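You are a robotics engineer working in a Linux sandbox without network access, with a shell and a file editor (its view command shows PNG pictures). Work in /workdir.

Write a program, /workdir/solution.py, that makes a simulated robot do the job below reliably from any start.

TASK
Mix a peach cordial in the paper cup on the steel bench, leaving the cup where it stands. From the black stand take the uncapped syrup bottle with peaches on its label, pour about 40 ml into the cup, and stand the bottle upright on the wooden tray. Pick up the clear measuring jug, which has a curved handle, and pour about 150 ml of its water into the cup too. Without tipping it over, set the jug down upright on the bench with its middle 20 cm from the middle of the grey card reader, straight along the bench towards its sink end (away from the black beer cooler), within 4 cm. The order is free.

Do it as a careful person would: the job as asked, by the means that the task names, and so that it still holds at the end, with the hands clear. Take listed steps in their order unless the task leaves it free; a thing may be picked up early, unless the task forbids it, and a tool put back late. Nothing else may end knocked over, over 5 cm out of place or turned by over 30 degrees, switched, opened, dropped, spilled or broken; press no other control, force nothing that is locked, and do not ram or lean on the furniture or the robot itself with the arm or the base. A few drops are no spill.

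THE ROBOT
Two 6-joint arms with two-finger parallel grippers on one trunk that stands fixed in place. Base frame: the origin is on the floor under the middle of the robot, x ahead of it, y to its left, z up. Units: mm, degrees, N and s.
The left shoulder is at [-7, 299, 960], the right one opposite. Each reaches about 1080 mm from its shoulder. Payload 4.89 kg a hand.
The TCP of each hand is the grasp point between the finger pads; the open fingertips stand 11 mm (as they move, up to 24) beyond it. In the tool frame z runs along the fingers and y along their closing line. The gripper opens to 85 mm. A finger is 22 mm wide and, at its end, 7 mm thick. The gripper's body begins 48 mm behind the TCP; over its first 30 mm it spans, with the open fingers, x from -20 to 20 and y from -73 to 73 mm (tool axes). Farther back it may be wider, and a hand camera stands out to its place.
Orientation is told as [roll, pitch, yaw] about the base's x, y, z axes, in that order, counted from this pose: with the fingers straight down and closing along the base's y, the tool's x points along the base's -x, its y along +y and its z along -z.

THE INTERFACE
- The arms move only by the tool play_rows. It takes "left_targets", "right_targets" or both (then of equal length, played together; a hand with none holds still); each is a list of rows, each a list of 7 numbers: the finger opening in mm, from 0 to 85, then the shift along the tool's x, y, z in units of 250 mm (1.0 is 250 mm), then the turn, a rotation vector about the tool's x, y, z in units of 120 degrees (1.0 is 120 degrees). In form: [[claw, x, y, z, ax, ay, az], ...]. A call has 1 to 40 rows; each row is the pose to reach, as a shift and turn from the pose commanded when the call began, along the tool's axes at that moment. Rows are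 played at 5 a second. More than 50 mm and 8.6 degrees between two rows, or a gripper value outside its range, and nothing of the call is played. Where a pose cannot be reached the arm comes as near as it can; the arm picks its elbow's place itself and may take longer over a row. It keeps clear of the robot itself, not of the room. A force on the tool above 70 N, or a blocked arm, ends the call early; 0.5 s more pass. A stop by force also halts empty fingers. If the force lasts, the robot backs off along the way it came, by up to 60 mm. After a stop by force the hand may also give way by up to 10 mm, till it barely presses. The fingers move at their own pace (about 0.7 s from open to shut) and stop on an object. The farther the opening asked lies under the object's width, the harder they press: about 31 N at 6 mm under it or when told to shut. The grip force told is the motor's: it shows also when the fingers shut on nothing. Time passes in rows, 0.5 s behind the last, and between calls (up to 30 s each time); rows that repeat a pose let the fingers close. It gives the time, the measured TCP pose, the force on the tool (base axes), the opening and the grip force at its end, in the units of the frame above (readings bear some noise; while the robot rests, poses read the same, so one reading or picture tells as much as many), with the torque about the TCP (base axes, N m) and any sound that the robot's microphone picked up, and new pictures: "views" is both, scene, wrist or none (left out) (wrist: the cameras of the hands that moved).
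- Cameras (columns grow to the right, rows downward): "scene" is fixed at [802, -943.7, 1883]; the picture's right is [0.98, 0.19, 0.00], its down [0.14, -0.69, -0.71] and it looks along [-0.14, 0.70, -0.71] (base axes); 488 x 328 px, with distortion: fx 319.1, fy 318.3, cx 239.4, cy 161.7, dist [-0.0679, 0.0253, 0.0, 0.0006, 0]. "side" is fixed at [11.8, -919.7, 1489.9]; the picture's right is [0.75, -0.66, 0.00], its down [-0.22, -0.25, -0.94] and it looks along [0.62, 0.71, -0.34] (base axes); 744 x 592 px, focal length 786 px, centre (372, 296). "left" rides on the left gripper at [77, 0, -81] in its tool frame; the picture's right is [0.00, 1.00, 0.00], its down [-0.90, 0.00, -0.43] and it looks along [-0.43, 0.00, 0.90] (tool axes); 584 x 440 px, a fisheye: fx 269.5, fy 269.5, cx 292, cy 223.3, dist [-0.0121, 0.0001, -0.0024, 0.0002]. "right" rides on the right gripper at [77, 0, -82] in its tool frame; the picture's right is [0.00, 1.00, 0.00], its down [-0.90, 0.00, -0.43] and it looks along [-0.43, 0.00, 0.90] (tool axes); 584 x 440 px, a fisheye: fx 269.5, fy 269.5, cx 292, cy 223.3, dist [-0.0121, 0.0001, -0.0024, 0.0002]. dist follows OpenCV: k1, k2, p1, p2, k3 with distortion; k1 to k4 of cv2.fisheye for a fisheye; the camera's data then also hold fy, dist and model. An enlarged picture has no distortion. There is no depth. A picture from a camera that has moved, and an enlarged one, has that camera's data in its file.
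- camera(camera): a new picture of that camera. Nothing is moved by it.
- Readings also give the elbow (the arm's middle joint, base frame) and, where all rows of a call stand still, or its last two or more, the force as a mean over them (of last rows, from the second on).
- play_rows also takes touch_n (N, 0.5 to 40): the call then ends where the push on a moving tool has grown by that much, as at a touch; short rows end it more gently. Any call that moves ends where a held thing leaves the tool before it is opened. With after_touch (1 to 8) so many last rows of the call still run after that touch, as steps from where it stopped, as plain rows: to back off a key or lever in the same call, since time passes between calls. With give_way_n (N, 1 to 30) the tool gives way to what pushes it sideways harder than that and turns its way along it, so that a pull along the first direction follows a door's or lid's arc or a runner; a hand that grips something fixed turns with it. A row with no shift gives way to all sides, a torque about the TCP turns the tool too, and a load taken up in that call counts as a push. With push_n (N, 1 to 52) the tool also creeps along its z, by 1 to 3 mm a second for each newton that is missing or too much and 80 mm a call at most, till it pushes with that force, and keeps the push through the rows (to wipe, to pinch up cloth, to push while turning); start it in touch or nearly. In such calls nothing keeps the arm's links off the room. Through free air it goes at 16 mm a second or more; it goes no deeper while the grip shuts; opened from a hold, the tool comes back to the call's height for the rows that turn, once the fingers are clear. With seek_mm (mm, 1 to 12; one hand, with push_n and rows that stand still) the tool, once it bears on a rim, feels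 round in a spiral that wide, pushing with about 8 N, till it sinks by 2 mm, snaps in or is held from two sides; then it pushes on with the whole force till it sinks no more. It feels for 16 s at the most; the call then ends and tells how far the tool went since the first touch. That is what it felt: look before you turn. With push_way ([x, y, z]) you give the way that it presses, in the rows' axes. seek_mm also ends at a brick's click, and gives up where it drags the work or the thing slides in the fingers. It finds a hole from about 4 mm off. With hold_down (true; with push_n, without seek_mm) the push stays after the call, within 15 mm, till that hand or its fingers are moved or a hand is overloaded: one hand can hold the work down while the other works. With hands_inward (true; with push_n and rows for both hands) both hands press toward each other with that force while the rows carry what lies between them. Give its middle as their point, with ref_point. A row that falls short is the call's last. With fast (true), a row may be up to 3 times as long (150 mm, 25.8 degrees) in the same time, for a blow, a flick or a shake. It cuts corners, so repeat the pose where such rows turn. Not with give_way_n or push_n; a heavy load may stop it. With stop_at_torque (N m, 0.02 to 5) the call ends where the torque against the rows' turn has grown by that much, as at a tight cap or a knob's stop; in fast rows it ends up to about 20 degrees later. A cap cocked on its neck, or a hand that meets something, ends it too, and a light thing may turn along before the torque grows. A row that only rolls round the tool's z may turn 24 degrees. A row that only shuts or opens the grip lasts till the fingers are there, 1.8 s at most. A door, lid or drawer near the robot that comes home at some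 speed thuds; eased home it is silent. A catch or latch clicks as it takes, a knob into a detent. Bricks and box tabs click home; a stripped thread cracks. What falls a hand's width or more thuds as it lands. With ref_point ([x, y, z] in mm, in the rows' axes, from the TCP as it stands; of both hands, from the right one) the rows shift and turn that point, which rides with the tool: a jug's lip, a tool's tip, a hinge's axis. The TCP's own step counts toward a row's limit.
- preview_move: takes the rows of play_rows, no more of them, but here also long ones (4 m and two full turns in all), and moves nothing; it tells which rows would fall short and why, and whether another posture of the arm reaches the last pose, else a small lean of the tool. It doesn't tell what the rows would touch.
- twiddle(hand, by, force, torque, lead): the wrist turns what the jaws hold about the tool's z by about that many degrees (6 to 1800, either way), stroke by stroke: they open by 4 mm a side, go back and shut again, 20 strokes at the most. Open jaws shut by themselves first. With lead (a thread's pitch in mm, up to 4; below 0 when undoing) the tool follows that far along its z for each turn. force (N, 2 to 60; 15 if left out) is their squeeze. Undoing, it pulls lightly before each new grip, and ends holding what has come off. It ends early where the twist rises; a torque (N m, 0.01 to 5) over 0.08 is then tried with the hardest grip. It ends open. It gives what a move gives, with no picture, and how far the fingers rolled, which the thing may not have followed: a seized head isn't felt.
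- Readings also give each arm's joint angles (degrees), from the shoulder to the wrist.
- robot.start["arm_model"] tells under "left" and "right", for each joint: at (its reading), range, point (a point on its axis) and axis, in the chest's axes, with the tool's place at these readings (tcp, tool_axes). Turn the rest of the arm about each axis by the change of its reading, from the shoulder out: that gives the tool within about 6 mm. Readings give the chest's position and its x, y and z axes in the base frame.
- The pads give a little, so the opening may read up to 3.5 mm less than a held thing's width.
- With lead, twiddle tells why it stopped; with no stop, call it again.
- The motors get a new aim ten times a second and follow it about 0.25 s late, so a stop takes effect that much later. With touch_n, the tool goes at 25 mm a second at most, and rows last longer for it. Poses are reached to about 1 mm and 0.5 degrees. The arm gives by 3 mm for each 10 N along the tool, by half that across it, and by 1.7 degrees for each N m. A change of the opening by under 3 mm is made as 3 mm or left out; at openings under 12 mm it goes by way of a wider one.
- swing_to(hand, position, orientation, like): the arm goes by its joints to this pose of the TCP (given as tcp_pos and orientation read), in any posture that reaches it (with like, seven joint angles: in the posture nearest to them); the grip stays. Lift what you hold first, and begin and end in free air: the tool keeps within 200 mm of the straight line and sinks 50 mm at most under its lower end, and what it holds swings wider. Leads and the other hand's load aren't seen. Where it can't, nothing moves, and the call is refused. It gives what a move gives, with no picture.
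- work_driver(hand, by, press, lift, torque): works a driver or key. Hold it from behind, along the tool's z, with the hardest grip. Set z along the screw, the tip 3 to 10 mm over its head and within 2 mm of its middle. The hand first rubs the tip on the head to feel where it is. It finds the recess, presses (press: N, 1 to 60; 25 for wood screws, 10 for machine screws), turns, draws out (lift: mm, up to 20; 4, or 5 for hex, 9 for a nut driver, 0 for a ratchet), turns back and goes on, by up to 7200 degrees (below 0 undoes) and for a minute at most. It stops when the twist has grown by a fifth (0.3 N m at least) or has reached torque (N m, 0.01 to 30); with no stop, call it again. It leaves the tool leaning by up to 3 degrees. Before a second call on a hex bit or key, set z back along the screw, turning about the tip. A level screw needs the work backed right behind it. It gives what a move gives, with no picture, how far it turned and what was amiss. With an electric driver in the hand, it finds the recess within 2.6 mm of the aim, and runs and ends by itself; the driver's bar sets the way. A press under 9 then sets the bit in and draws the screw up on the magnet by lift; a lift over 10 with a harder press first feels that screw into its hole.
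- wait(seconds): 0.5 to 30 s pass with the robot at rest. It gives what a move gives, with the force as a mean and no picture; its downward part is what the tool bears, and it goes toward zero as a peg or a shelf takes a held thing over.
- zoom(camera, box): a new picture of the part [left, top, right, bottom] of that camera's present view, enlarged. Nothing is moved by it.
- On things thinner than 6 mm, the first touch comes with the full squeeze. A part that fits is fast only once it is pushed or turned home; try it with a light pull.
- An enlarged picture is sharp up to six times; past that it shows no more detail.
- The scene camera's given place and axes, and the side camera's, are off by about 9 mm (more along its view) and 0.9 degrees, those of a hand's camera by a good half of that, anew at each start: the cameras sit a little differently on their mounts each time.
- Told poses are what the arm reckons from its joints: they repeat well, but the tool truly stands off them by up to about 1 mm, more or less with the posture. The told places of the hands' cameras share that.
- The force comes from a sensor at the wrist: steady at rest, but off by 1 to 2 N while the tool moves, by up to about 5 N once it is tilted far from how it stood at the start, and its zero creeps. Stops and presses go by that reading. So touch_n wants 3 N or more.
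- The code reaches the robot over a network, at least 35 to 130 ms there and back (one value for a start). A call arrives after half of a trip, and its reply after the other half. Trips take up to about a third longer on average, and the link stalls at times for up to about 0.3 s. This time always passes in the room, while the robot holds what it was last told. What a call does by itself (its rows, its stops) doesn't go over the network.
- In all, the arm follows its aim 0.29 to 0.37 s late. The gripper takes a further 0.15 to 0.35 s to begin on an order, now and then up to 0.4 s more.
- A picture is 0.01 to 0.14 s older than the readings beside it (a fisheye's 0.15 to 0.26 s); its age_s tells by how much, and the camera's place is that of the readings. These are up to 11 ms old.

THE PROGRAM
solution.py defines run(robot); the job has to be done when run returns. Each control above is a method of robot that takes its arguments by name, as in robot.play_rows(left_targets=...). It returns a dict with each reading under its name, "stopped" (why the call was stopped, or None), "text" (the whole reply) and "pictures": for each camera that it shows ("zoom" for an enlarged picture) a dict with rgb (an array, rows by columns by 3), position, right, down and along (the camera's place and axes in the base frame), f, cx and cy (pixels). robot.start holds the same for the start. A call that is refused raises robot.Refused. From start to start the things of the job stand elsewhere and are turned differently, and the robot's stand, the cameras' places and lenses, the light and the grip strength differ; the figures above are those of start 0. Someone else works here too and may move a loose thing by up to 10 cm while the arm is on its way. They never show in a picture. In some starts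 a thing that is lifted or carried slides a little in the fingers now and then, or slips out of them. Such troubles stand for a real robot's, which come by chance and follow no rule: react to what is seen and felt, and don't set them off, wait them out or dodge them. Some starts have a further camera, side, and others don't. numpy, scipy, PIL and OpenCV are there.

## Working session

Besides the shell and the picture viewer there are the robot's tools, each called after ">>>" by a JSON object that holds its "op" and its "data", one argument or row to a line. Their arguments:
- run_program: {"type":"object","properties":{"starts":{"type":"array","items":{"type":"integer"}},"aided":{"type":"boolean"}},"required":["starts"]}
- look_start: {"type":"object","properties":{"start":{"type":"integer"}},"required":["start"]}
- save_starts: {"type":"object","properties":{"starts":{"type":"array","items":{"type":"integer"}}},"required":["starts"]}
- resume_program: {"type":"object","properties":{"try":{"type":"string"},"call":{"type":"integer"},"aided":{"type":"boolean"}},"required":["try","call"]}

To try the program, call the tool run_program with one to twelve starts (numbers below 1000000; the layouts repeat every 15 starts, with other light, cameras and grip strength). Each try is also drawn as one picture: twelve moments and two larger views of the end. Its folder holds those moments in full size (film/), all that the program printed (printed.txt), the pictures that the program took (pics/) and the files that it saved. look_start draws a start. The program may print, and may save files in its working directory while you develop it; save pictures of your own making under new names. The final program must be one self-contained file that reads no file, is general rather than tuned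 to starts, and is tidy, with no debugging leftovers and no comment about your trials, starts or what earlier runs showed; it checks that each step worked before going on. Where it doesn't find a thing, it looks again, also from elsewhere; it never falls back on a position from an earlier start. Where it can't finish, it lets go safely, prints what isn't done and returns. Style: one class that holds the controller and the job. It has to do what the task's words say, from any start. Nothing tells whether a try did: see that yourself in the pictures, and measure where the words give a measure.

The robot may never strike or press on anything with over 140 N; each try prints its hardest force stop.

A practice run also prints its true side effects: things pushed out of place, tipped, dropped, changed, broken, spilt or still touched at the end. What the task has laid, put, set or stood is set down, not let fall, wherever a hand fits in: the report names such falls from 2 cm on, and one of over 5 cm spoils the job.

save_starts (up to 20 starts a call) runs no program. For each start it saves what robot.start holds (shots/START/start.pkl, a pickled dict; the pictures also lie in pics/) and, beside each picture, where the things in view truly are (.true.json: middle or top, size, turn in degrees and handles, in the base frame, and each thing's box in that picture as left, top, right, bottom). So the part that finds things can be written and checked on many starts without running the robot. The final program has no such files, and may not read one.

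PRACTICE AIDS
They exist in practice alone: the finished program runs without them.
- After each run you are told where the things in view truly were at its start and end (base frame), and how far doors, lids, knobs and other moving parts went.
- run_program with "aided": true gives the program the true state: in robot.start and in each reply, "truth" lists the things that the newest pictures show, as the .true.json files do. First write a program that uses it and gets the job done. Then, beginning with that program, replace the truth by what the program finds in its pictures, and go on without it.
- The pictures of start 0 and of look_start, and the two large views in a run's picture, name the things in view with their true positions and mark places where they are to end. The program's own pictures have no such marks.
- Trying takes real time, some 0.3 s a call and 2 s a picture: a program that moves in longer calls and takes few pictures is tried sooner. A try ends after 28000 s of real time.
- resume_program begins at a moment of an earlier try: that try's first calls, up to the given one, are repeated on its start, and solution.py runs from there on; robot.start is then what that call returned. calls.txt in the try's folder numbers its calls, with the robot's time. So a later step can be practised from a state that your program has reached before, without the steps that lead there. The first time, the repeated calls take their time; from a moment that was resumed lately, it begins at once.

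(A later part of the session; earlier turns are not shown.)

```bash
cd /workdir && cat src/e_job.py
```

```text
    # ---- Picking up and setting down

    def room_for(self, grip, pose):
        """The least gap of the open hand on its way to or from a thing at pose; less near the joints' limits."""
        stops = way_in(grip, tool_for(grip, pose))
        joints = inverse_path(grip.hand, [stops[0], *lines(stops, 45), shifted(stops[-1], LIFT * UP)], grip.wrist)
        if np.isnan(joints).any():
            return -math.inf
        leeway = min(np.abs(joints[:, :, None] - JOINT_RANGE).min(), np.abs(joints[:, 4]).min() - 5)
        gaps = self.clearances(grip.hand, joints, opening=grip.opening, touching=(grip.thing,),
                               other=parked_body(OTHER[grip.hand]))
        return min(gaps.min(), 2.5 * leeway)

    def grasps(self, grips, pose):
        """The grips that have room at a thing, the best first: a merit, the grip and the thing's pose for it."""
        poses = [pose] if grips[0].thing == "jug" else [(pose[0], turn(UP, yaw)) for yaw in range(-120, 121, 10)]
        found = []
        for rank, grip in enumerate(grips):
            for turned, joints in zip(poses, joints_for(grip, poses)):
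                way = abs(bearing(turned[1][:, 0])) / 2 if grip.aims is None else joint_way(joints, grip.aims)
                room = self.room_for(grip, turned) if way < math.inf else 0
                if room > 9:
                    found.append((min(room, 45) - 0.12 * way - 2 * rank - grip.cost + self.whim(), grip, turned))
        return sorted(found, key=lambda grasp: -grasp[0])

    def pick(self, grips):
        """Takes a thing with the best of the grips and lifts it a little."""
        name, hand = grips[0].thing, grips[0].hand

        def choose():
            for _, grip, pose in self.grasps(grips, self.things[name]):
                return grip, pose, way_in(grip, tool_for(grip, pose))[0]
            raise RuntimeError(f"there is no room to take the {name}")

        self.park(OTHER[hand])
        grip, pose, ready = choose()
        self.inspect(hand, name, grip.wrist, inverse(hand, [ready], grip.wrist)[0])
        grip, pose, ready = choose()
        self.travel(hand, ready, grip.wrist, grip.opening)
        for station in range(len(grip.stations)):
            if name == "bottle" or station == 0:
                self.confirm(hand, name)
            pose = self.things[name] if name == "jug" else (self.things[name][0], pose[1])
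            if station == len(grip.stations) - 1:
                self.reaching[hand] = grip
            self.follow(hand, line(self.pose(hand), way_in(grip, tool_for(grip, pose))[station + 1], 15), touch_n=6)
        tare = self.bearing_force(hand)
        self.set_fingers(hand, 0)
        del self.reaching[hand], self.things[name]
        load = self.held[hand] = SimpleNamespace(**vars(grip), grip=grip, slip=np.zeros(6), weight=0.0)
        first = SLIPS[name].first
        load.seen_off = first[self.slip_scores(hand, first).argmax()] * [1, 1, 1, 0, 0, 0]
        if not self.has_hold(hand):
            raise RuntimeError(f"the {hand} hand has missed the {name}")
        self.follow(hand, line(self.pose(hand), shifted(self.pose(hand), LIFT * UP), 8))
        load.weight = self.check_load(hand, tare + 1.5) - tare

    def slip_scores(self, hand, changes):
        """How well the hand's own camera bears out each of the slips of its load."""
        load = self.held[hand]
        scores = {"bottle": outline_scores, "jug": rim_scores}[load.thing]
        return scores(self.look(hand), *slipped(compose(self.pose(hand), load.grip.in_tool), load.hinge, changes))

    def track(self, hand):
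        """Tells whether the load has slipped in the fingers since the last look, and allows for that."""
        load, rule = self.held[hand], SLIPS[self.held[hand].thing]
        guesses = np.vstack([load.slip + rule.mends, rule.later])
        scores = self.slip_scores(hand, load.seen_off + guesses)
        best = np.argmax(scores - np.sqrt(np.abs(guesses - load.slip)) @ rule.doubts)
        if scores[best] < rule.least:
            return False
        changed = np.abs(guesses[best] - load.slip) > rule.changes
        if self.pouring and changed[3:].any():
            raise RuntimeError(f"the {load.thing} has turned in the fingers")
        load.seen_off[:2] += guesses[best, :2]
        load.slip = np.where(changed, guesses[best], load.slip)
        places, axes = slipped(load.grip.in_tool, load.hinge, load.slip[None])
        load.in_tool = places[0], axes[0]
        return changed.any()

    def can_stand(self, hand):
        """Whether the load hangs just above a free spot to stand on; the jug with room to be taken again."""
        load, (place, axes) = self.held[hand], self.load_pose(hand)
        foot = standing(place, lift=self.floor(place) - BENCH_TOP)[0]
        under = box_distance(self.in_room(foot - 99 * UP), [FURNITURE["bench"], FURNITURE["stand"]])
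        spheres = LOAD_SPHERES[load.thing]
        free = self.room_gaps(foot + spheres[:, :3] @ axes.T, spheres[:, 3]).min() > -8
        room = load.thing != "jug" or self.room_for(load.grip, standing(foot, bearing(axes[:, 0]))) > 14
        return free and room and under < -45 and place[2] - foot[2] < LIFT + 15

    def check_load(self, hand, least_force=-math.inf):
        """Returns the downward force of the upright load. A small slip is made up for, a big one ends in a set-down."""
        load, force, (place, axes) = self.held[hand], self.bearing_force(hand), self.load_pose(hand)
        if not self.has_hold(hand):
            raise RuntimeError(f"the {hand} hand has lost the {load.thing}")
        changed = self.track(hand)
        give_up = (load.slip[2] < -18 or force < least_force) and self.can_stand(hand)
        if changed:
            upright = self.load_pose(hand)[0] if give_up else place, axes
            self.play(hand, line(self.pose(hand), tool_for(load, upright), 8), touch_n=10)
        if give_up:
            self.set_down(hand)
            raise RuntimeError(f"the {load.thing} has slipped in the {hand} hand")
        return force

    def carry(self, hand, path):
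        """Takes the load gently through the poses, and checks on it time and again."""
        load, force, alarms = self.held[hand], self.bearing_force(hand), 0
        planned = load.slip
        while path:
            piece = [tool_for(load, pose) for pose in path[:8]]
            if np.abs(load.slip - planned).max() > 6 and self.path_clearance(hand, piece, load.wrist, grip=load) < 0:
                raise RuntimeError(f"the {load.thing} has slipped too far for this way")
            stopped = self.play(hand, lines([self.pose(hand)] + piece, 25), touch_n=4)
            force = self.check_load(hand, force - 0.55 * load.weight)
            alarms += bool(stopped)
            if alarms > 3:
                raise RuntimeError(f"the {hand} arm {stopped}")
            here = self.load_pose(hand)
            done = np.argmin([np.linalg.norm(p - here[0]) + 4 * angle_between(r, here[1]) for p, r in path[:8]])
            path = path[done:] if stopped else path[8:]

    def spots(self, grip, choices):
        """Those of the choices (cost, pose) at which a grip has room to set its thing down, the room counted in."""
        found = []
        for (cost, pose), joints in zip(choices, joints_for(grip, [pose for _, pose in choices])):
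            room = self.clearances(grip.hand, joints, grip, other=None, touching=(grip.thing,))[0]
            room = min(room, self.room_for(grip, pose)) if room > 10 else 0
            if room > 10:
                found.append((cost - min(room, 45) + self.whim(), pose))
        return found

    def put(self, hand, choices):
        """Carries the load to the best of the choices (cost, pose) and stands it there."""
        grip, start = self.held[hand], self.load_pose(hand)
        self.park(OTHER[hand])
        ways = [joint_way(self.joints(hand), [joints]) for joints in joints_for(grip, [pose for _, pose in choices])]
        choices = [(cost + 0.1 * way, pose) for (cost, pose), way in zip(choices, ways) if way < math.inf]
        spots = sorted(self.spots(grip, choices), key=lambda spot: spot[0]) if choices else []
        for margin, (_, pose) in itertools.product(CARRY_MARGINS, spots[:12:3]):
            path = self.carry_path(grip, start, shifted(pose, LIFT * UP), margin)
            if path:
                self.carry(hand, path)
                return self.set_down(hand)
        self.unfit.add(grip.kind)
        raise RuntimeError(f"there is no way to set the {grip.thing} down")

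    def set_down(self, hand):
        """Lowers the load till its weight is taken off the hand, and lets go."""
        place, hanging = self.load_pose(hand)[0], self.bearing_force(hand)
        lowest = shifted(self.pose(hand), (self.floor(place) - place[2] + self.held[hand].slip[2] - 12) * UP)
        for _ in range(8):
            height = self.pose(hand)[0][2]
            touched = self.play(hand, line(self.pose(hand), lowest, 3), touch_n=4)
            if not touched or hanging - self.bearing_force(hand) > 2 or height - self.pose(hand)[0][2] < 1.5:
                break
        self.release(hand)

    def release(self, hand):
        """Opens the hand and draws it back from what it holds, has lost or was reaching for."""
        if hand in self.held:
            place, axes = self.load_pose(hand)
            grip = self.reaching[hand] = self.held.pop(hand)
            self.things[grip.thing] = standing(place, bearing(axes[:, 0]), self.floor(place) - BENCH_TOP)
        grip = self.reaching[hand]
        self.set_fingers(hand, grip.opening)
        if self.width(hand) < grip.opening - 4:
            raise RuntimeError(f"the {hand} hand doesn't open")
        stops = way_in(grip, self.pose(hand))[::-1]
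        del self.reaching[hand]
        if self.path_clearance(hand, lines(stops), grip.wrist, touching=(grip.thing,)) < 5:
            stops = stops[:2]
        self.follow(hand, lines(stops, 12))

    def spare_places(self, name, grips=()):
        """Choices (cost, pose) to stand a thing on a free spot of the bench; with grips, where one has room for it."""
        here = self.things[name] if name in self.things else self.load_pose(*self.held)
        places = level_grid((90, 620, -800, -70), BENCH_TOP, 45).reshape(-1, 3) @ self.room[1].T + self.room[0]
        gaps = self.room_gaps(places + 20 * UP, JUG_RADIUS, touching=(name,))
        costs = 0.06 * np.linalg.norm(places - here[0], axis=1) - 0.4 * np.minimum(gaps, 70)
        choices = []
        for i in [i for i in np.argsort(costs) if gaps[i] > 15][:50]:
            for yaw in range(0, 360, 20):
                pose = standing(places[i], yaw)
                if yaw == 0 or name == "jug":
                    merits = [merit for merit, _, _ in self.grasps(grips, pose)] if grips else [0]
                choices += [(costs[i] - merit, pose) for merit in merits[:1]]
        return choices

    def put_aside(self, hand, grips=()):
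        """Stands the load on the bench, if it can be where one of the grips has room for it."""
        name = self.held[hand].thing
        anywhere = [(cost + 100, pose) for cost, pose in self.spare_places(name)]
        self.put(hand, anywhere + (self.spare_places(name, grips) if grips else []))

    def fetch(self, grips, helpers, aims, moves=2):
        """Gets a thing into one of the grips, to be taken to one of the poses that aims(grip) gives.

        Where none of these grips has room at the thing, the helpers move it first, so many times at the most.
        """
        name = grips[0].thing
        grips = [grip for grip in grips if grip.kind not in self.unfit] or grips
        grips = [aimed(grip, poses) for grip, poses in zip(grips, map(aims, grips)) if poses]
        if not grips:
            raise RuntimeError(f"there is no room for the {name} where it should go")
        for hand, load in list(self.held.items()):
            self.check_load(hand)
            if any(load.kind == grip.kind and joint_way(self.joints(hand), grip.aims) < math.inf for grip in grips):
                return
            self.put_aside(hand, grips)
        if moves and not self.grasps(grips, self.things[name]):
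            choices = self.spare_places(name, grips)
            self.fetch(helpers, helpers, lambda helper: [pose for _, pose in self.spots(helper, choices)], moves - 1)
            self.put(helpers[0].hand, choices)
        self.pick(grips)

    # ---- Pouring

    def plan_pours(self, grip):
        """Ways to pour, the best first: the heading, the vessel's turn about its axis, the pose to watch from."""
        name, cup = grip.thing, self.things["cup"]
        tilts = np.linspace(0, POURING[name].most, 22)
        pours = []
        for way, spin in itertools.product(range(0, 360, 10), (90, -90) if name == "bottle" else (180,)):
            poses = [tool_for(grip, pour_pose(name, cup, way, spin, tilt)) for tilt in tilts]
            q = inverse_path("right", poses, grip.wrist)
            if not np.isnan(q).any():
                gap = min(self.clearances("right", q, grip, other=None, touching=("cup", name)).min(),
                          self.clearances("right", q, grip, other=None, touching=(name,)).min() + 15)
                if gap > 20:
                    pours.append((min(gap, 35) + 0.1 * min(q[:, 2].min(), 40), way, spin, q))
        slant, target = (25, cup[0] + 30 * UP) if name == "bottle" else (34, cup[0] + 55 * UP)
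        eyes = [target + far * (turn(heading(side + 90), slant) @ UP)
                for side in range(0, 360, 15) for far in (340, 420, 500) for _ in range(8)]
        watches = [camera_pose(eye, target, 45 * i) for i, eye in enumerate(eyes)]
        joints = inverse("left", watches, 1)
        gaps = self.clearances("left", joints, opening=85, other=None, touching=(name,))
        free = np.flatnonzero(gaps > 20)
        if not len(free):
            return []
        eyes = np.array(eyes)[free]
        watching = arm_spheres("left", joints[free], finger_spheres(85))
        wall = target - 28 * unit((eyes - target) * [1, 1, 0])
        sights = wall[:, None] + (eyes - wall)[:, None] * np.linspace(0.1, 1, 20)[:, None]
        plans = []
        for merit, way, spin, q in pours:
            centres, radii = arm_spheres("right", q, np.vstack([finger_spheres(grip.widths[1]), load_spheres(grip)]))
            apart = np.min([gaps_between(*watching, part[None], radii) for part in centres[::2]], axis=0) - 10
            seen = np.min([gaps_between(sights, np.zeros(20), part[None], radii) for part in centres[-7:]], axis=0)
            totals = merit + np.minimum(np.minimum(gaps[free], apart), 45) + 0.7 * np.minimum(seen, 25)
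            totals = np.where((apart > 12) & (seen > 6), totals - 0.05 * np.linalg.norm(eyes - target, axis=1), -99)
            if totals.max() > -99:
                plans.append(SimpleNamespace(merit=totals.max(), way=way, spin=spin, dry_light=None,
                                             start=pour_pose(name, cup, way, spin, 0),
                                             watch=watches[free[totals.argmax()]]))
        return sorted(plans, key=lambda plan: -plan.merit)

    def bring_to_cup(self):
        """Carries the vessel up to the cup and sets the left hand to watch."""
        grip = self.held["right"]
        self.inspect("left", "cup")
        self.park("left")
        here = self.load_pose("right")
        plans = [plan for plan in self.plan_pours(grip)
                 if joint_way(self.joints("right"), joints_for(grip, [plan.start])) < math.inf]
        plans.sort(key=lambda plan: 0.1 * np.linalg.norm(plan.start[0] - here[0]) - plan.merit + self.whim())
        for margin, plan in itertools.product(CARRY_MARGINS, plans[:4]):
            path = self.carry_path(grip, here, plan.start, margin)
            if path:
                break
        else:
            self.unfit.add(grip.kind)
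            raise RuntimeError(f"there is no way to pour from the {grip.thing}")
        self.carry("right", path)
        self.travel("left", plan.watch)
        self.confirm("left", "cup")
        self.pouring = plan

    def tilt_to(self, tilt):
        """Tilts the vessel along the planned pour, its lip staying over the cup."""
        grip, pouring = self.held["right"], self.pouring
        now = math.degrees(math.acos(min(compose(self.aim["right"], grip.in_tool)[1][2, 2], 1.0)))
        tilts = np.linspace(now, tilt, int(abs(tilt - now) / 4) + 2)[1:]
        poses = [tool_for(grip, pour_pose(grip.thing, self.things["cup"], pouring.way, pouring.spin, t)) for t in tilts]
        self.follow("right", lines([self.aim["right"]] + poses, 30), fine=True)

    def read_cup(self):
        """The ml in the cup, or None if there is something in it whose level can't be made out."""
        name, view = self.held["right"].thing, self.look("left", self.things["cup"][0] + 80 * UP, 85)
        cup, score = fit_cup(view, self.things["cup"], (4, 2))
        if score < SIGHTS["cup"].again:
            raise RuntimeError("the cup isn't where it was")
        wall = far_wall(view, cup)
        level, clear = cup_level(wall, self.level, POURING[name].edge)
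        if self.level == CUP_FLOOR and clear < 0.7:
            if self.pouring.dry_light is None:
                self.pouring.dry_light = floor_light(wall)
            if floor_light(wall) > self.pouring.dry_light - 0.14:
                return 0.0
        if clear < 0.5:
            return None
        self.level = max(level, CUP_FLOOR + 1)
        if name == "bottle":
            self.syrup = cup_volume(self.level)
        return cup_volume(self.level)

    def sip(self, rule, tilt, goal):
        """Pours for a while from the tilt on, ever slower towards the goal, and returns the tilt to go on from."""
        readings = []
        for _ in range(40):
            self.tilt_to(tilt)
            if not readings:
                self.track("right")
            volume = self.read_cup()
            if volume is None:
                return tilt
            readings.append((self.state["clock"], volume))
            (then, earlier), now = readings[-3:][0], readings[-1][0]
            rate = max(volume - earlier, 0) / max(now - then, 1)
            if volume + 2 * rate > goal or (tilt == rule.most and rate < 0.3):
                break
            step = (goal - volume - 3 * rate) / rule.ml_per_degree
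            tilt = min(tilt + np.clip(step, 0.3 if rate < rule.trickle else -0.2, rule.step), rule.most)
        return tilt - 1.2

    def pour(self, goal):
        """Pours from the vessel in the right hand till the cup holds the goal; unread, only a few short sips."""
        self.bring_to_cup()
        load, rule = self.held["right"], POURING[self.held["right"].thing]
        tilt, unread_sips = rule.dry[0] - rule.dry[1] * load.weight, 0
        for _ in range(10):
            self.tilt_to(max(tilt - 8, 1))
            self.rest(2.0)
            volume = self.read_cup()
            unread_sips = unread_sips - 1 if volume is None else 3
            if unread_sips < 0:
                raise RuntimeError("the level in the cup can't be read")
            if volume is not None and volume > goal - rule.slack:
                return self.stop_pouring()
            tilt = self.sip(rule, tilt, goal)
        raise RuntimeError(f"the {load.thing} gives no more")

    def stop_pouring(self):
        try:
            self.tilt_to(0.0)
        finally:
            self.pouring = None

    # ---- The job

    def get_ready(self):
        for hand in OTHER:
            place, axes = start = self.pose(hand)
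            back = (np.array([min(place[0], 300), place[1], max(place[2], 1300)]), axes)
            self.follow(hand, lines([start, back, PARKING[hand]], 35), 85)

    def pour_starts(self, grip):
        plans = self.plan_pours(grip)
        return [plan.start for plan in plans if plan.merit > plans[0].merit - 12]

    def add_syrup(self):
        self.fetch([BODY_GRIP], NECK_GRIPS, self.pour_starts)
        self.pour(SYRUP_ML)

    def add_water(self):
        self.fetch(HANDLE_GRIPS, JUG_GRIPS, self.pour_starts)
        self.pour(self.syrup + WATER_ML)

    def stand(self, grips, helpers, choices, is_there):
        """Stands a thing at one of the choices (cost, pose) unless it is there, and checks that it then is."""
        if self.held or not is_there():
            self.fetch(grips, helpers, lambda grip: [pose for _, pose in self.spots(grip, choices())])
            self.put("right", choices())
            if not is_there():
                raise RuntimeError(f"the {grips[0].thing} stands off its place")

    def stand_bottle_on_tray(self):
        def choices():
            middle, axes = self.things["tray"]
            offsets = [np.array([x, y, 0]) for x in (0, -45, 45) for y in (0, -25, 25)]
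            return [(0.25 * np.linalg.norm(offset), standing(middle + axes @ offset, yaw, TRAY_FLOOR))
                    for offset in offsets for yaw in range(-100, 101, 10)]

        def is_there():
            self.inspect("right", "tray")
            self.inspect("right", "bottle")
            offset = compose(invert(self.things["tray"]), self.things["bottle"])[0]
            return (np.abs(offset[:2]) + BOTTLE_RADIUS + 12 < TRAY_HALF).all()

        self.stand([BODY_GRIP], NECK_GRIPS, choices, is_there)

    def jug_goal(self):
        return self.things["reader"][0] - JUG_FROM_READER * self.room[1][:, 1]

    def stand_jug_by_reader(self):
        def choices():
            offsets = [np.zeros(3)] + [15 * heading(way) for way in range(0, 360, 60)]
            return [(np.linalg.norm(offset), standing(self.jug_goal() + offset - JUG_MIDDLE * heading(yaw), yaw))
                    for offset in offsets for yaw in range(0, 360, 10)]

        def is_there():
            self.inspect("right", "reader")
            self.inspect("right", "jug")
            place, axes = self.things["jug"]
            return np.linalg.norm((place + JUG_MIDDLE * axes[:, 0] - self.jug_goal())[:2]) < 26

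        self.stand(JUG_GRIPS, JUG_GRIPS, choices, is_there)

    def clear_hands(self):
        for hand in OTHER:
            self.park(hand)

    def recover(self, afresh):
        """Gets the hands clear of what they have missed or lost; afresh, also of what they still hold."""
        for hand in OTHER:
            if hand in self.reaching or (hand in self.held and not self.has_hold(hand)):
                self.release(hand)
        if self.pouring and "right" in self.held:
            self.stop_pouring()
        self.pouring = None
        for hand in list(self.held) * afresh:
            self.put_aside(hand)

    def let_go(self):
        """After a step that failed for good: stands what is held on a free spot, or else where it hangs."""
        for hand in list(self.held):
            if self.setbacks and not self.pouring and self.can_stand(hand):
                self.set_down(hand)
        self.recover(afresh=True)
        self.clear_hands()

    def attempt(self, step):
        """Tries a step several times and tells whether it worked."""
        self.unfit = set()
        for self.setbacks in range(9):
            try:
                if self.setbacks:
                    self.recover(afresh=self.setbacks % 4 == 0)
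                step()
                return True
            except (RuntimeError, ValueError, LookupError, self.robot.Refused) as trouble:
                print(f"{step.__name__.replace('_', ' ')}: {trouble}")
        return False

    def run(self):
        steps = [self.add_syrup, self.stand_bottle_on_tray, self.add_water, self.stand_jug_by_reader, self.clear_hands]
        undone = list(steps)
        if self.attempt(self.get_ready) and self.attempt(self.survey):
            for step in steps:
                if self.attempt(step):
                    undone.remove(step)
                elif not self.attempt(self.let_go):
                    break
        if undone:
            print("Not done: " + ", ".join(step.__name__.replace("_", " ") for step in undone))
        else:
            print(f"Done: {self.syrup:.0f} ml of syrup and {cup_volume(self.level) - self.syrup:.0f} ml of water.")


def run(robot):
    Cordial(robot).run()
```

```bash
cd /workdir && cat src/a_geom.py
```

```text
"""Mixes a peach cordial: syrup from the bottle and water from the jug go into the paper cup.

The right hand pours while the left hand's camera reads the level in the cup. Every move is
checked beforehand against a model of the room and of the things found on the bench.
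Units are mm, ml, degrees and N; a pose is (position, axes) in the base frame.
"""
import functools
import itertools
import math
import warnings
from types import SimpleNamespace

import cv2
import numpy as np
from scipy import ndimage
from scipy.optimize import least_squares, minimize
from scipy.sparse.csgraph import dijkstra
from scipy.spatial.distance import cdist
from scipy.spatial.transform import Rotation

UP = np.array([0.0, 0.0, 1.0])
FINGERS_DOWN = np.diag([-1.0, 1.0, -1.0])
OTHER = {"left": "right", "right": "left"}

# The arms: link lengths, joint ranges and the hand camera's mount.
SHOULDER = np.array([60.0, -420.0, 960.0])
UPPER_ARM, FOREARM, WRIST_SIDE, WRIST_STEP, TOOL_LENGTH = 425.0, 392.0, 134.0, 100.0, 242.0
JOINT_RANGE = np.array([[-167, 167], [-92, 109], [12, 155], [-62, 269], [-167, 167], [-171, 171.0]])
MIRROR = {"left": np.array([1.0, -1.0, 1.0]), "right": np.ones(3)}
CAMERA_PLACE = np.array([77.0, 0.0, -81.5])
CAMERA_AXES = np.array([[0.0, -0.9025, -0.4308], [1.0, 0.0, 0.0], [0.0, -0.4308, 0.9025]])

# The furniture as boxes (x0, x1, y0, y1, z0, z1), from the bench's front corner at the cooler end.
BENCH_TOP = 900.0
FURNITURE = {
    "bench": (0, 720, -1500, 0, 0, 900),
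    "stand": (235, 760, 95, 580, 0, 900),
    "wall": (710, 920, -1520, 880, 0, 2500),
    "stop cock": (660, 740, -175, -105, 900, 1090),
    "shelf": (482, 740, -1520, -337, 1392, 1425),
    "glasses": (530, 740, -1520, -350, 1425, 1620),
    "bracket": (520, 740, -475, -440, 1335, 1400),
    "bracket foot": (600, 740, -475, -440, 1225, 1400),
    "cooler": (248, 740, 208, 580, 900, 1850),
    "cooler handle": (380, 505, 180, 210, 1130, 1220),
    "bottles": (318, 680, 102, 185, 900, 1230),
    "beer glass": (248, 308, 131, 191, 900, 1060),
    "taps": (105, 250, 260, 500, 1150, 1490),
    "drip tray": (80, 250, 220, 500, 900, 1075),
    "keg": (-180, 235, -5, 580, 0, 900),
    "counter": (-880, 740, 580, 1180, 0, 1500),
    "plate": (35, 245, -1015, -805, 900, 925),
    "sponge": (350, 740, -1520, -920, 900, 955),
    "spray": (595, 740, -1040, -915, 900, 1180),
    "grill": (400, 740, -1520, -1140, 900, 1120),
    "bottle cap": (560, 615, -115, -62, 900, 930),
}
NEAREST_ROOM = (np.array([250.0, 140.0, 0.0]), np.eye(3))
TRUNK = [(-130, 180, -510, 510, 0, 805), (-135, -50, -45, 65, 0, 1900)]

# The things, each in its own frame: z up from its foot, the jug's x towards its handle.
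CUP_HEIGHT, CUP_RADIUS, CUP_ROLL = 112.0, 44.7, 1.6
CUP_FLOOR, CUP_FLOOR_BORE, CUP_TOP_BORE = 2.5, 29.1, 42.0
WALL_HEIGHTS = np.arange(-6, 102, 0.25)
JUG_HEIGHT, JUG_RADIUS, JUG_RIM, JUG_SPOUT, JUG_HANDLE, JUG_MIDDLE = 145.0, 59.5, 58.5, 71.0, 94.5, 7.0
BOTTLE_HEIGHT, BOTTLE_RADIUS, NECK_RADIUS, STRIPE_HEIGHT = 316.0, 38.0, 14.5, 288.0
BOTTLE_PROFILE = [(188, 203, 215.5, 230, 242, 274, 316), (38, 35.6, 30, 21, 17.2, 14.5, 12.8)]
READER_HALF, TRAY_HALF, TRAY_FLOOR = (88.0, 41.0), (174.0, 129.0), 9.0

SYRUP_ML, WATER_ML, JUG_FROM_READER = 40.0, 150.0, 200.0
LIFT, CARRY_MARGINS = 30.0, (26, 16, 9)


def unit(v):
    v = np.asarray(v, float)
    return v / np.linalg.norm(v, axis=-1, keepdims=True)


def turn(axis, degrees):
    return Rotation.from_rotvec(unit(axis) * math.radians(degrees)).as_matrix()


def heading(degrees):
    return np.array([math.cos(math.radians(degrees)), math.sin(math.radians(degrees)), 0.0])


def bearing(v):
    return math.degrees(math.atan2(v[1], v[0]))


def wrap(degrees):
    return (degrees + 180.0) % 360.0 - 180.0


def axes_along(z, x):
    """Axes with the given z and an x as near as can be to the given one."""
    z = unit(z)
    x = unit(x - z * np.dot(x, z))
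    return np.column_stack([x, np.cross(z, x), z])


def angle_between(a, b):
    return math.degrees(Rotation.from_matrix(a.T @ b).magnitude())


def compose(a, b):
    return a[0] + a[1] @ b[0], a[1] @ b[1]


def invert(a):
    return -a[1].T @ a[0], a[1].T


def shifted(pose, by):
    return pose[0] + by, pose[1]


def line(a, b, mm=20.0, degrees=6.0):
    """Evenly spaced poses after a, up to and including b."""
    spin = Rotation.from_matrix(a[1].T @ b[1]).as_rotvec()
    n = math.ceil(max(1, np.linalg.norm(b[0] - a[0]) / mm, math.degrees(np.linalg.norm(spin)) / degrees))
    parts = np.arange(1, n + 1) / n
    turns = Rotation.from_rotvec(np.outer(parts, spin)).as_matrix()
    return [(a[0] + (b[0] - a[0]) * s, a[1] @ r) for s, r in zip(parts, turns)]


def lines(poses, mm=20.0):
    """Evenly spaced poses from each of the poses to the next."""
    return [pose for a, b in zip(poses, poses[1:]) for pose in line(a, b, mm)]


def camera_pose(eye, target, roll):
    """The tool pose that has its camera at eye, and the target in view well clear of the fingers."""
    along = unit(target - eye)
    down = turn(along, roll) @ axes_along(along, UP + [0.01, 0, 0])[:, 0]
    axes = np.column_stack([np.cross(down, along), down, along]) @ turn([-1, 0, 0], 6) @ CAMERA_AXES.T
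    return eye - axes @ CAMERA_PLACE, axes


def rowdot(a, b):
    return np.sum(a * b, axis=-1)


def forward(hand, joints):
    """TCP positions, tool axes and the arm's corner points for an array of joint angles."""
    q = np.radians(np.atleast_2d(joints))[:, :, None]
    zero = np.zeros_like(q[:, 0])
    ahead = np.hstack([np.cos(q[:, 0]), np.sin(q[:, 0]), zero])
    side = np.cross(UP, ahead)
    pitch = q[:, 1] + q[:, 2] - q[:, 3]
    step = ahead * np.cos(pitch) - UP * np.sin(pitch)
    z = side * np.cos(q[:, 4]) - np.cross(step, side) * np.sin(q[:, 4])
    x = -step * np.cos(q[:, 5]) - np.cross(z, step) * np.sin(q[:, 5])
    elbow = SHOULDER + UPPER_ARM * (ahead * np.sin(q[:, 1]) + UP * np.cos(q[:, 1]))
    wrist = elbow + FOREARM * (ahead * np.sin(q[:, 1] + q[:, 2]) + UP * np.cos(q[:, 1] + q[:, 2]))
    beside = WRIST_SIDE * side
    centre = wrist + beside + WRIST_STEP * step
    m = MIRROR[hand]
    corners = np.stack([SHOULDER + beside, elbow + beside, elbow, wrist, wrist + beside, centre], 1) * m
    x, z = x * m, z * m
    return corners[:, -1] + TOOL_LENGTH * z, np.stack([x, np.cross(z, x), z], 2), corners


def inverse(hand, poses, wrist):
    """Joint angles for each pose, NaN where it is out of reach; wrist is the fifth joint's sign."""
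    m = MIRROR[hand]
    axes = np.array([pose[1] for pose in poses])
    x, z = axes[:, :, 0] * m, axes[:, :, 2] * m
    centre = np.array([pose[0] for pose in poses]) * m - TOOL_LENGTH * z - SHOULDER
    out = np.hypot(centre[:, 0], centre[:, 1])
    q1 = np.arctan2(centre[:, 1], centre[:, 0]) - np.arcsin(WRIST_SIDE / np.maximum(out, 200))
    ahead = np.column_stack([np.cos(q1), np.sin(q1), 0 * q1])
    side = np.cross(UP, ahead)
    q5 = wrist * np.arccos(np.clip(rowdot(z, side), -1, 1))
    pitch = np.arctan2(-wrist * rowdot(z, ahead), -wrist * z[:, 2])
    step = ahead * np.cos(pitch)[:, None] - np.outer(np.sin(pitch), UP)
    q6 = np.arctan2(-rowdot(x, np.cross(z, step)), -rowdot(x, step))
    far = rowdot(centre - WRIST_STEP * step, ahead)
    high = centre[:, 2] - WRIST_STEP * step[:, 2]
    bend = np.clip((far ** 2 + high ** 2 - UPPER_ARM ** 2 - FOREARM ** 2) / (2 * UPPER_ARM * FOREARM), -1, 1)
    q3 = np.arccos(bend)
    q2 = np.arctan2(far, high) - np.arctan2(FOREARM * np.sin(q3), UPPER_ARM + FOREARM * bend)
    q = np.degrees(np.column_stack([q1, q2, q3, q2 + q3 - pitch, q5, q6]))
    q[:, 3] = (q[:, 3] + 76) % 360 - 76
    within = ((q >= JOINT_RANGE[:, 0]) & (q <= JOINT_RANGE[:, 1])).all(axis=1)
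    q[~within | (out < 200)] = np.nan
    return q


def inverse_path(hand, poses, wrist):
    """Like inverse, but also NaN where a joint would have to jump between two poses."""
    q = inverse(hand, poses, wrist)
    q[1:][np.abs(np.diff(q, axis=0)).max(axis=1) > 25] = np.nan
    return q


def joint_line(hand, a, b):
    """Joint angles after a, up to and including b, close enough together to be rows."""
    tcp, axes, _ = forward(hand, np.linspace(a, b, 13))
    spins = Rotation.from_matrix(axes[:-1].transpose(0, 2, 1) @ axes[1:]).magnitude()
    pace = max(np.linalg.norm(np.diff(tcp, axis=0), axis=1).max() / 40, math.degrees(spins.max()) / 7.5)
    return np.linspace(a, b, math.ceil(max(12 * pace, np.abs(b - a).max() / 9, 1)) + 1)[1:]


def cheapest_chain(costs, strides, leg):
    """The joined legs of a cheap way from node 0 to node 1, or None; leg(a, b) is None where it is barred.

    Steps within the nodes' strides are tried first, as they are seldom barred; then corners are cut.
    """
    leg = functools.cache(leg)
    weights = costs * (1 + (costs / (strides[:, None] + strides)) ** 2)
    for _ in range(120):
        spent, before = dijkstra(weights, indices=0, return_predecessors=True)
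        if spent[1] == math.inf:
            return None
        chain = [1]
        while chain[0]:
            chain.insert(0, before[chain[0]])
        barred = [(a, b) for a, b in zip(chain, chain[1:]) if leg(a, b) is None]
        if not barred:
            break
        for a, b in barred:
            weights[a, b] = weights[b, a] = math.inf
    else:
        return None
    path = []
    while len(chain) > 1:
        spent = np.cumsum([0, *costs[chain[:-1], chain[1:]]])
        skip = next(i for i in range(len(chain) - 1, 0, -1)
                    if costs[chain[0], chain[i]] <= spent[i] and leg(chain[0], chain[i]))
        path, chain = path + leg(chain[0], chain[skip]), chain[skip:]
    return path


def finger_spheres(opening):
    """Spheres (x, y, z, radius) in the tool's frame that cover both fingers."""
    half = opening / 2
    finger = [(half + 3, 12, 12), (half + 9, -8, 14), (half + 19, -28, 16), (half * 0.6 + 38, -48, 16),
              (half * 0.25 + 50, -70, 17)]
    return np.array([(0, side * y, z, r) for side in (-1, 1) for y, z, r in finger], float)


HAND_SPHERES = np.array([(0, 0, -72, 27), (0, 0, -110, 42), (0, 0, -150, 42), (0, 0, -195, 45), (0, 0, -242, 52),
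                         (0, 0, -265, 45), (-43, 0, -105, 23), (82, 0, -97, 22), (55, 0, -110, 14)], float)
# Spheres along the links: first corner, second corner, part of the way, radius.
LINK_SPHERES = np.array([(0, 1, s, 60) for s in np.linspace(0.18, 1.05, 7)] + [(1, 2, s, 64) for s in (0.5, 1.05)]
                        + [(2, 3, s, 47) for s in np.linspace(0.15, 1, 8)]
                        + [(3, 4, s, 48) for s in (-0.12, 0.35, 0.7, 1.0)]
                        + [(4, 5, s, 48) for s in (-0.2, 0.5)])


def arm_spheres(hand, joints, in_tool):
    """Centres (poses by spheres by 3) and radii of spheres that cover the arm and those in its tool."""
    tcp, axes, corners = forward(hand, joints)
    a, b = corners[:, LINK_SPHERES[:, 0].astype(int)], corners[:, LINK_SPHERES[:, 1].astype(int)]
    in_tool = np.vstack([HAND_SPHERES, in_tool])
    held = tcp[:, None] + in_tool[:, :3] @ axes.transpose(0, 2, 1)
    return np.hstack([a + (b - a) * LINK_SPHERES[:, 2:3], held]), np.r_[LINK_SPHERES[:, 3], in_tool[:, 3]]


def gaps_between(a, a_radii, b, b_radii):
    """For each pose, the least gap between two sets of spheres."""
    squares = rowdot(a, a)[:, :, None] + rowdot(b, b)[:, None] - 2 * a @ b.transpose(0, 2, 1)
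    return (np.sqrt(np.maximum(squares, 0)) - a_radii[:, None] - b_radii).min(axis=(1, 2))


def own_gaps(centres, radii):
    """For each pose of an arm's spheres, the leeway of its hand, camera and fingers from its own links."""
    hand, fingers = len(LINK_SPHERES), len(LINK_SPHERES) + len(HAND_SPHERES)

    def gaps(part, links):
        return gaps_between(centres[:, part], radii[part], centres[:, :links], radii[:links])

    return np.min([gaps(slice(hand, fingers), 13) + 15, 2 * gaps(slice(fingers - 3, fingers), hand - 3) + 25,
                   2 * gaps(slice(fingers, None), hand - 3) - 45], axis=0)


def box_distance(points, boxes):
    """How far each point is from the nearest box (x0, x1, y0, y1, z0, z1); below 0 inside one."""
    boxes = np.asarray(boxes, float)
    gap = np.maximum(boxes[:, ::2] - points[..., None, :], points[..., None, :] - boxes[:, 1::2])
    outside = np.sqrt(np.sum(np.maximum(gap, 0) ** 2, axis=-1))
    return (outside + np.minimum(gap.max(axis=-1), 0)).min(axis=-1)


def post_distance(points, place, radius, top):
    """How far each point is from an upright cylinder."""
    aside = np.hypot(points[..., 0] - place[0], points[..., 1] - place[1]) - radius
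    above = points[..., 2] - top
    return np.hypot(np.maximum(aside, 0), np.maximum(above, 0)) + np.minimum(np.maximum(aside, above), 0)


def ring(count, radius, z, size):
    return [(*(radius * heading(360 * i / count))[:2], z, size) for i in range(count)]


LOAD_SPHERES = {
    "bottle": np.array(ring(6, 26, 13, 14) + [(0, 0, z, 40) for z in range(45, 200, 30)]
                       + [(0, 0, 228, 27), (0, 0, 260, 16), (0, 0, 285, 15), (0, 0, 305, 14)], float),
    "jug": np.array(ring(8, 38, 14, 15) + ring(10, 52, 137, 9) + [(0, 0, 54, 54), (0, 0, 92, 56), (-67, 0, 140, 6)]
                    + [(94, 0, z, 13) for z in (45, 70, 95, 125)], float),
}


def load_spheres(grip):
    """Spheres in the tool's frame that cover the thing in a grip, if there is one."""
    if grip is None:
        return np.zeros((0, 4))
    (place, axes), spheres = grip.in_tool, LOAD_SPHERES[grip.thing]
    return np.column_stack([place + spheres[:, :3] @ axes.T, spheres[:, 3]])


def thing_distance(name, pose, points):
    """How far each point is from a thing that stands at pose."""
    p = (points - pose[0]) @ pose[1]
    if name == "cup":
        return post_distance(p, (0, 0), CUP_RADIUS + 1, CUP_HEIGHT)
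    if name == "bottle":
        return np.minimum(post_distance(p, (0, 0), BOTTLE_RADIUS + 1, 225), post_distance(p, (0, 0), 18, BOTTLE_HEIGHT))
    if name == "jug":
        parts = [((0, 0), JUG_RADIUS + 1), ((-60, 0), 14), ((70, 0), 14), ((90, 0), 14)]
        return np.min([post_distance(p, at, radius, JUG_HEIGHT) for at, radius in parts], axis=0)
    if name == "reader":
        x, y = READER_HALF
        return box_distance(p, [(-x, x, -y, y, -50, 54)])
    x, y = TRAY_HALF
    return box_distance(p, [(-x, x, -y, 12 - y, -50, 52), (-x, x, y - 12, y, -50, 52),
                            (-x, 12 - x, -y, y, -50, 80), (x - 12, x, -y, y, -50, 80)])


def other_bottles(place):
    """Boxes for the bottles in the row on the stand, but for one that stands at the place in the room."""
    first, last, front, back, foot, top = FURNITURE["bottles"]
    parts = {"nearer": (first, place[0] - 47), "farther": (place[0] + 47, last)}
    boxes = {}
    for side, (x0, x1) in parts.items():
        if x1 - x0 > BOTTLE_RADIUS:
            boxes[side + " bottles"] = (x0, x1, front, back, foot, top - 85)
            boxes[side + " necks"] = (x0 + 19, x1 - 19, front + 19, back - 19, foot, top)
    return boxes


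def standing(place, yaw=0.0, lift=0.0):
    """The pose of a thing that stands on the bench, or that much above it."""
    return np.array([place[0], place[1], BENCH_TOP + lift]), turn(UP, yaw)


# ---- Grips and poses

def looking_down(x, y, z, yaw=0, lean=0):
    return np.array([x, y, z], float), turn(UP, yaw) @ turn([0, -1, 0], lean) @ FINGERS_DOWN


def make_grip(thing, hand, wrist, opening, widths, place, axes, stations, hinge, cost=0):
    """A way to hold a thing: the tool at place and axes in the thing's frame, where it may turn about the hinge.

    The fingers come in at the opening, by way of the stations (back, up), and shut to within the widths.
    """
    return SimpleNamespace(thing=thing, hand=hand, wrist=wrist, opening=opening, widths=widths, stations=stations,
                           hinge=np.array(hinge, float), in_tool=invert((np.array(place, float), axes)),
                           kind=(thing, wrist, *axes[:, 2]), aims=None, cost=cost)


def aimed(grip, poses):
    """The grip, with the joint angles at which it would have its thing at each of the poses as its aims."""
    return SimpleNamespace(**{**vars(grip), "aims": joints_for(grip, poses)})


def joint_way(joints, aims):
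    """The distance to the nearest of the aims that takes neither a folded wrist nor a joint's long way round."""
    q = np.radians(np.vstack([joints, aims]))
    from_fold = np.arctan2(np.sin(q[:, 3] - q[:, 1] - q[:, 2]) * np.sin(q[:, 4]), -np.cos(q[:, 4])) % math.tau
    changes = np.abs(np.degrees(np.column_stack([q[1:] - q[0], from_fold[1:] - from_fold[0]])))
    return np.where(changes.max(axis=1) < 170, np.linalg.norm(changes[:, :6], axis=1), math.inf).min()


def joints_for(grip, poses):
    return inverse(grip.hand, [tool_for(grip, pose) for pose in poses], grip.wrist)


def neck_grip(lean):
    """From above at a slant, with the camera underneath."""
    axes = axes_along(turn([0, 1, 0], lean) @ heading(0), -UP)
    return make_grip("bottle", "left", 1, 65, (24, 38), (0, 0, 285), axes, [(130, 110), (65, 30)], (0, 0, 305))


def body_grip():
    axes = axes_along(turn([0, 1, 0], 8) @ heading(0), UP)
    return make_grip("bottle", "right", -1, 85, (66, 80), (-3, 0, 140), axes, [(135, 110), (66, 55)], (0, 0, 120))


def handle_grip(side, wrist):
    """From the side, with one finger between the handle's bar and the jug."""
    axes = axes_along(turn(UP, 90 * side) @ turn([0, 1, 0], 30) @ heading(0), UP)
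    place = [JUG_HANDLE + 1.5, 0, 80] - 7 * axes[:, 2]
    return make_grip("jug", "right", wrist, 24, (5, 17), place, axes, [(85, 90), (60, 0)], (JUG_HANDLE, 0, 80))


def rim_grip(side, way):
    """From above, on the wall: a last resort for moving a jug whose handle is hemmed in."""
    axes = turn([-side, 0, 0], 3) @ axes_along(turn(UP, way) @ turn([0, 1, 0], 80) @ heading(0), UP)
    place = (0, side * (JUG_RIM - 1), JUG_HEIGHT - 14)
    return make_grip("jug", "right", 1, 40, (2, 10), place, axes, [(22, 125), (9, 50)], place, cost=60)


def tool_for(grip, pose):
    """The tool's pose when the thing in its grip is at pose."""
    return compose(pose, invert(grip.in_tool))


def slips(x=0.0, y=0.0, z=0.0, pivot=0.0, yaw=0.0):
    """All the slips in a grip (a shift and a turn, in the thing's axes) that the given values make up."""
    return np.stack(np.meshgrid(x, y, z, 0.0, pivot, yaw), -1).reshape(-1, 6)


def slipped(pose, hinge, changes):
    """The places and the axes of a held thing after each of the slips."""
    turns = Rotation.from_rotvec(changes[:, 3:], degrees=True).as_matrix()
    places = hinge + (turns @ (changes[:, :3] - hinge)[:, :, None])[:, :, 0]
    return pose[0] + places @ pose[1].T, pose[1] @ turns


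def way_in(grip, tool):
    """The tool's poses at the grip's stations and, last, at the thing."""
    ahead = unit(tool[1][:, 2] * [1, 1, 0])
    return [shifted(tool, up * UP - back * ahead) for back, up in grip.stations] + [tool]


@functools.cache
def parked_body(hand):
    centres, radii = arm_spheres(hand, inverse(hand, [PARKING[hand]], 1), finger_spheres(85))
    return centres[0], radii


def pour_pose(name, cup, way, spin, tilt):
    """The pose of a vessel that is tilted towards the heading way, with its lip over the cup."""
    axes = turn(heading(way + 90), tilt) @ turn(UP, way + spin)
    if name == "jug":
        lip, foot, short, gap = np.array([-JUG_SPOUT, 0, JUG_HEIGHT]), 52.0, 6.0, 30.0
    else:
        lip, foot, short, gap = turn(UP, -spin) @ [NECK_RADIUS - 2, 0, BOTTLE_HEIGHT], BOTTLE_RADIUS, 12.0, 24.0
    a = math.radians(tilt)
    under = lip[2] * math.cos(a) + (foot - math.hypot(*lip[:2])) * math.sin(a)
    height = max(CUP_HEIGHT + gap, under + LIFT + min(tilt, 15))
    back = short + (2.2 * max(0.0, 40 - tilt) if name == "bottle" else 0.75 * max(0.0, 55 - tilt))
    return cup[0] + height * UP - back * heading(way) - axes @ lip, axes


PARKING = {"left": looking_down(300, 250, 1330), "right": looking_down(300, -250, 1330)}
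SURVEY = {"left": [(380, 200, 1330, 0, 0), (440, 90, 1300, 60, 0), (450, 120, 1330, -55, 0), (470, 20, 1340, 5, 25)],
          "right": [(380, -300, 1330, 0, 0), (450, -200, 1300, 55, 0), (450, -420, 1300, -50, 0),
                    (470, -330, 1340, -5, 25)]}
NECK_GRIPS = [neck_grip(30), neck_grip(42), neck_grip(20)]
BODY_GRIP = body_grip()
HANDLE_GRIPS = [handle_grip(side, wrist) for wrist in (1, -1) for side in (1, -1)]
JUG_GRIPS = HANDLE_GRIPS + [rim_grip(side, way) for side in (1, -1) for way in (0, 180)]

# How to look at a thing: the height of its mark, the mm to show around that, the slants to look from,
# and the least scores that count as a sighting from afar, from near by, and where it has just been seen.
SIGHTS = {
    "cup": SimpleNamespace(height=65, size=85, slants=(33, 50), far=0.35, near=0.45, again=0.35),
    "jug": SimpleNamespace(height=140, size=100, slants=(12, 40), far=0.08, near=0.45, again=0.27),
    "bottle": SimpleNamespace(height=STRIPE_HEIGHT, size=35, slants=(48, 65), far=0.25, near=0.55, again=0.42),
    "reader": SimpleNamespace(height=30, size=115, slants=(8, 40), far=0.5, near=0.55),
    "tray": SimpleNamespace(height=30, size=330, slants=(10, 55), far=0.5, near=0.4),
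}

# How to follow a thing in a grip: the slips that may stand for errors at first sight, those that may mend that sight,
# those that may come later, and the least score that counts. Then, for each part of a slip, the score that a change
# of one mm or degree has to gain, and the least change that is allowed for.
SAGS = {"pivot": np.arange(-6, 2), "yaw": np.arange(-6, 6.1, 1.5)}
SLIPS = {
    "bottle": SimpleNamespace(first=slips(np.arange(-11, 9, 0.7), np.arange(-3, 3.1, 0.75), np.arange(-4, 9)),
                              mends=slips(np.arange(-7, 7.1, 0.7), (-1.5, -0.75, 0, 0.75, 1.5), (-2, -1, 0, 1, 2)),
                              later=slips(y=(-1, 0, 1), z=np.arange(0, -60, -1.5), pivot=np.arange(-18, 19)), least=0.3,
                              doubts=(0.012, 0, 0.016, 0, 0.04, 0), changes=(99, 99, 2.5, 99, 3.5, 99)),
    "jug": SimpleNamespace(first=slips(z=np.arange(-12, 13), **SAGS), mends=slips(),
                           later=slips(z=np.arange(0, -45, -1), **SAGS), least=0.22,
                           doubts=(0, 0, 0.016, 0, 0, 0), changes=(99, 99, 2.5, 99, 99, 99)),
}

# How to pour: the tilt that is still dry (for no weight, and less per N), the greatest tilt, the greatest step,
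# the ml still to come for each degree of a step, the least flow in ml a second, the ml that may be missing
# in the end, and the contrast of the drink's edge.
POURING = {
    "bottle": SimpleNamespace(dry=(100, 1.6), most=112, step=0.7, ml_per_degree=55, trickle=2, slack=4, edge=0.2),
    "jug": SimpleNamespace(dry=(77, 4.7), most=85, step=1.0, ml_per_degree=60, trickle=7, slack=8, edge=0.15),
}
```

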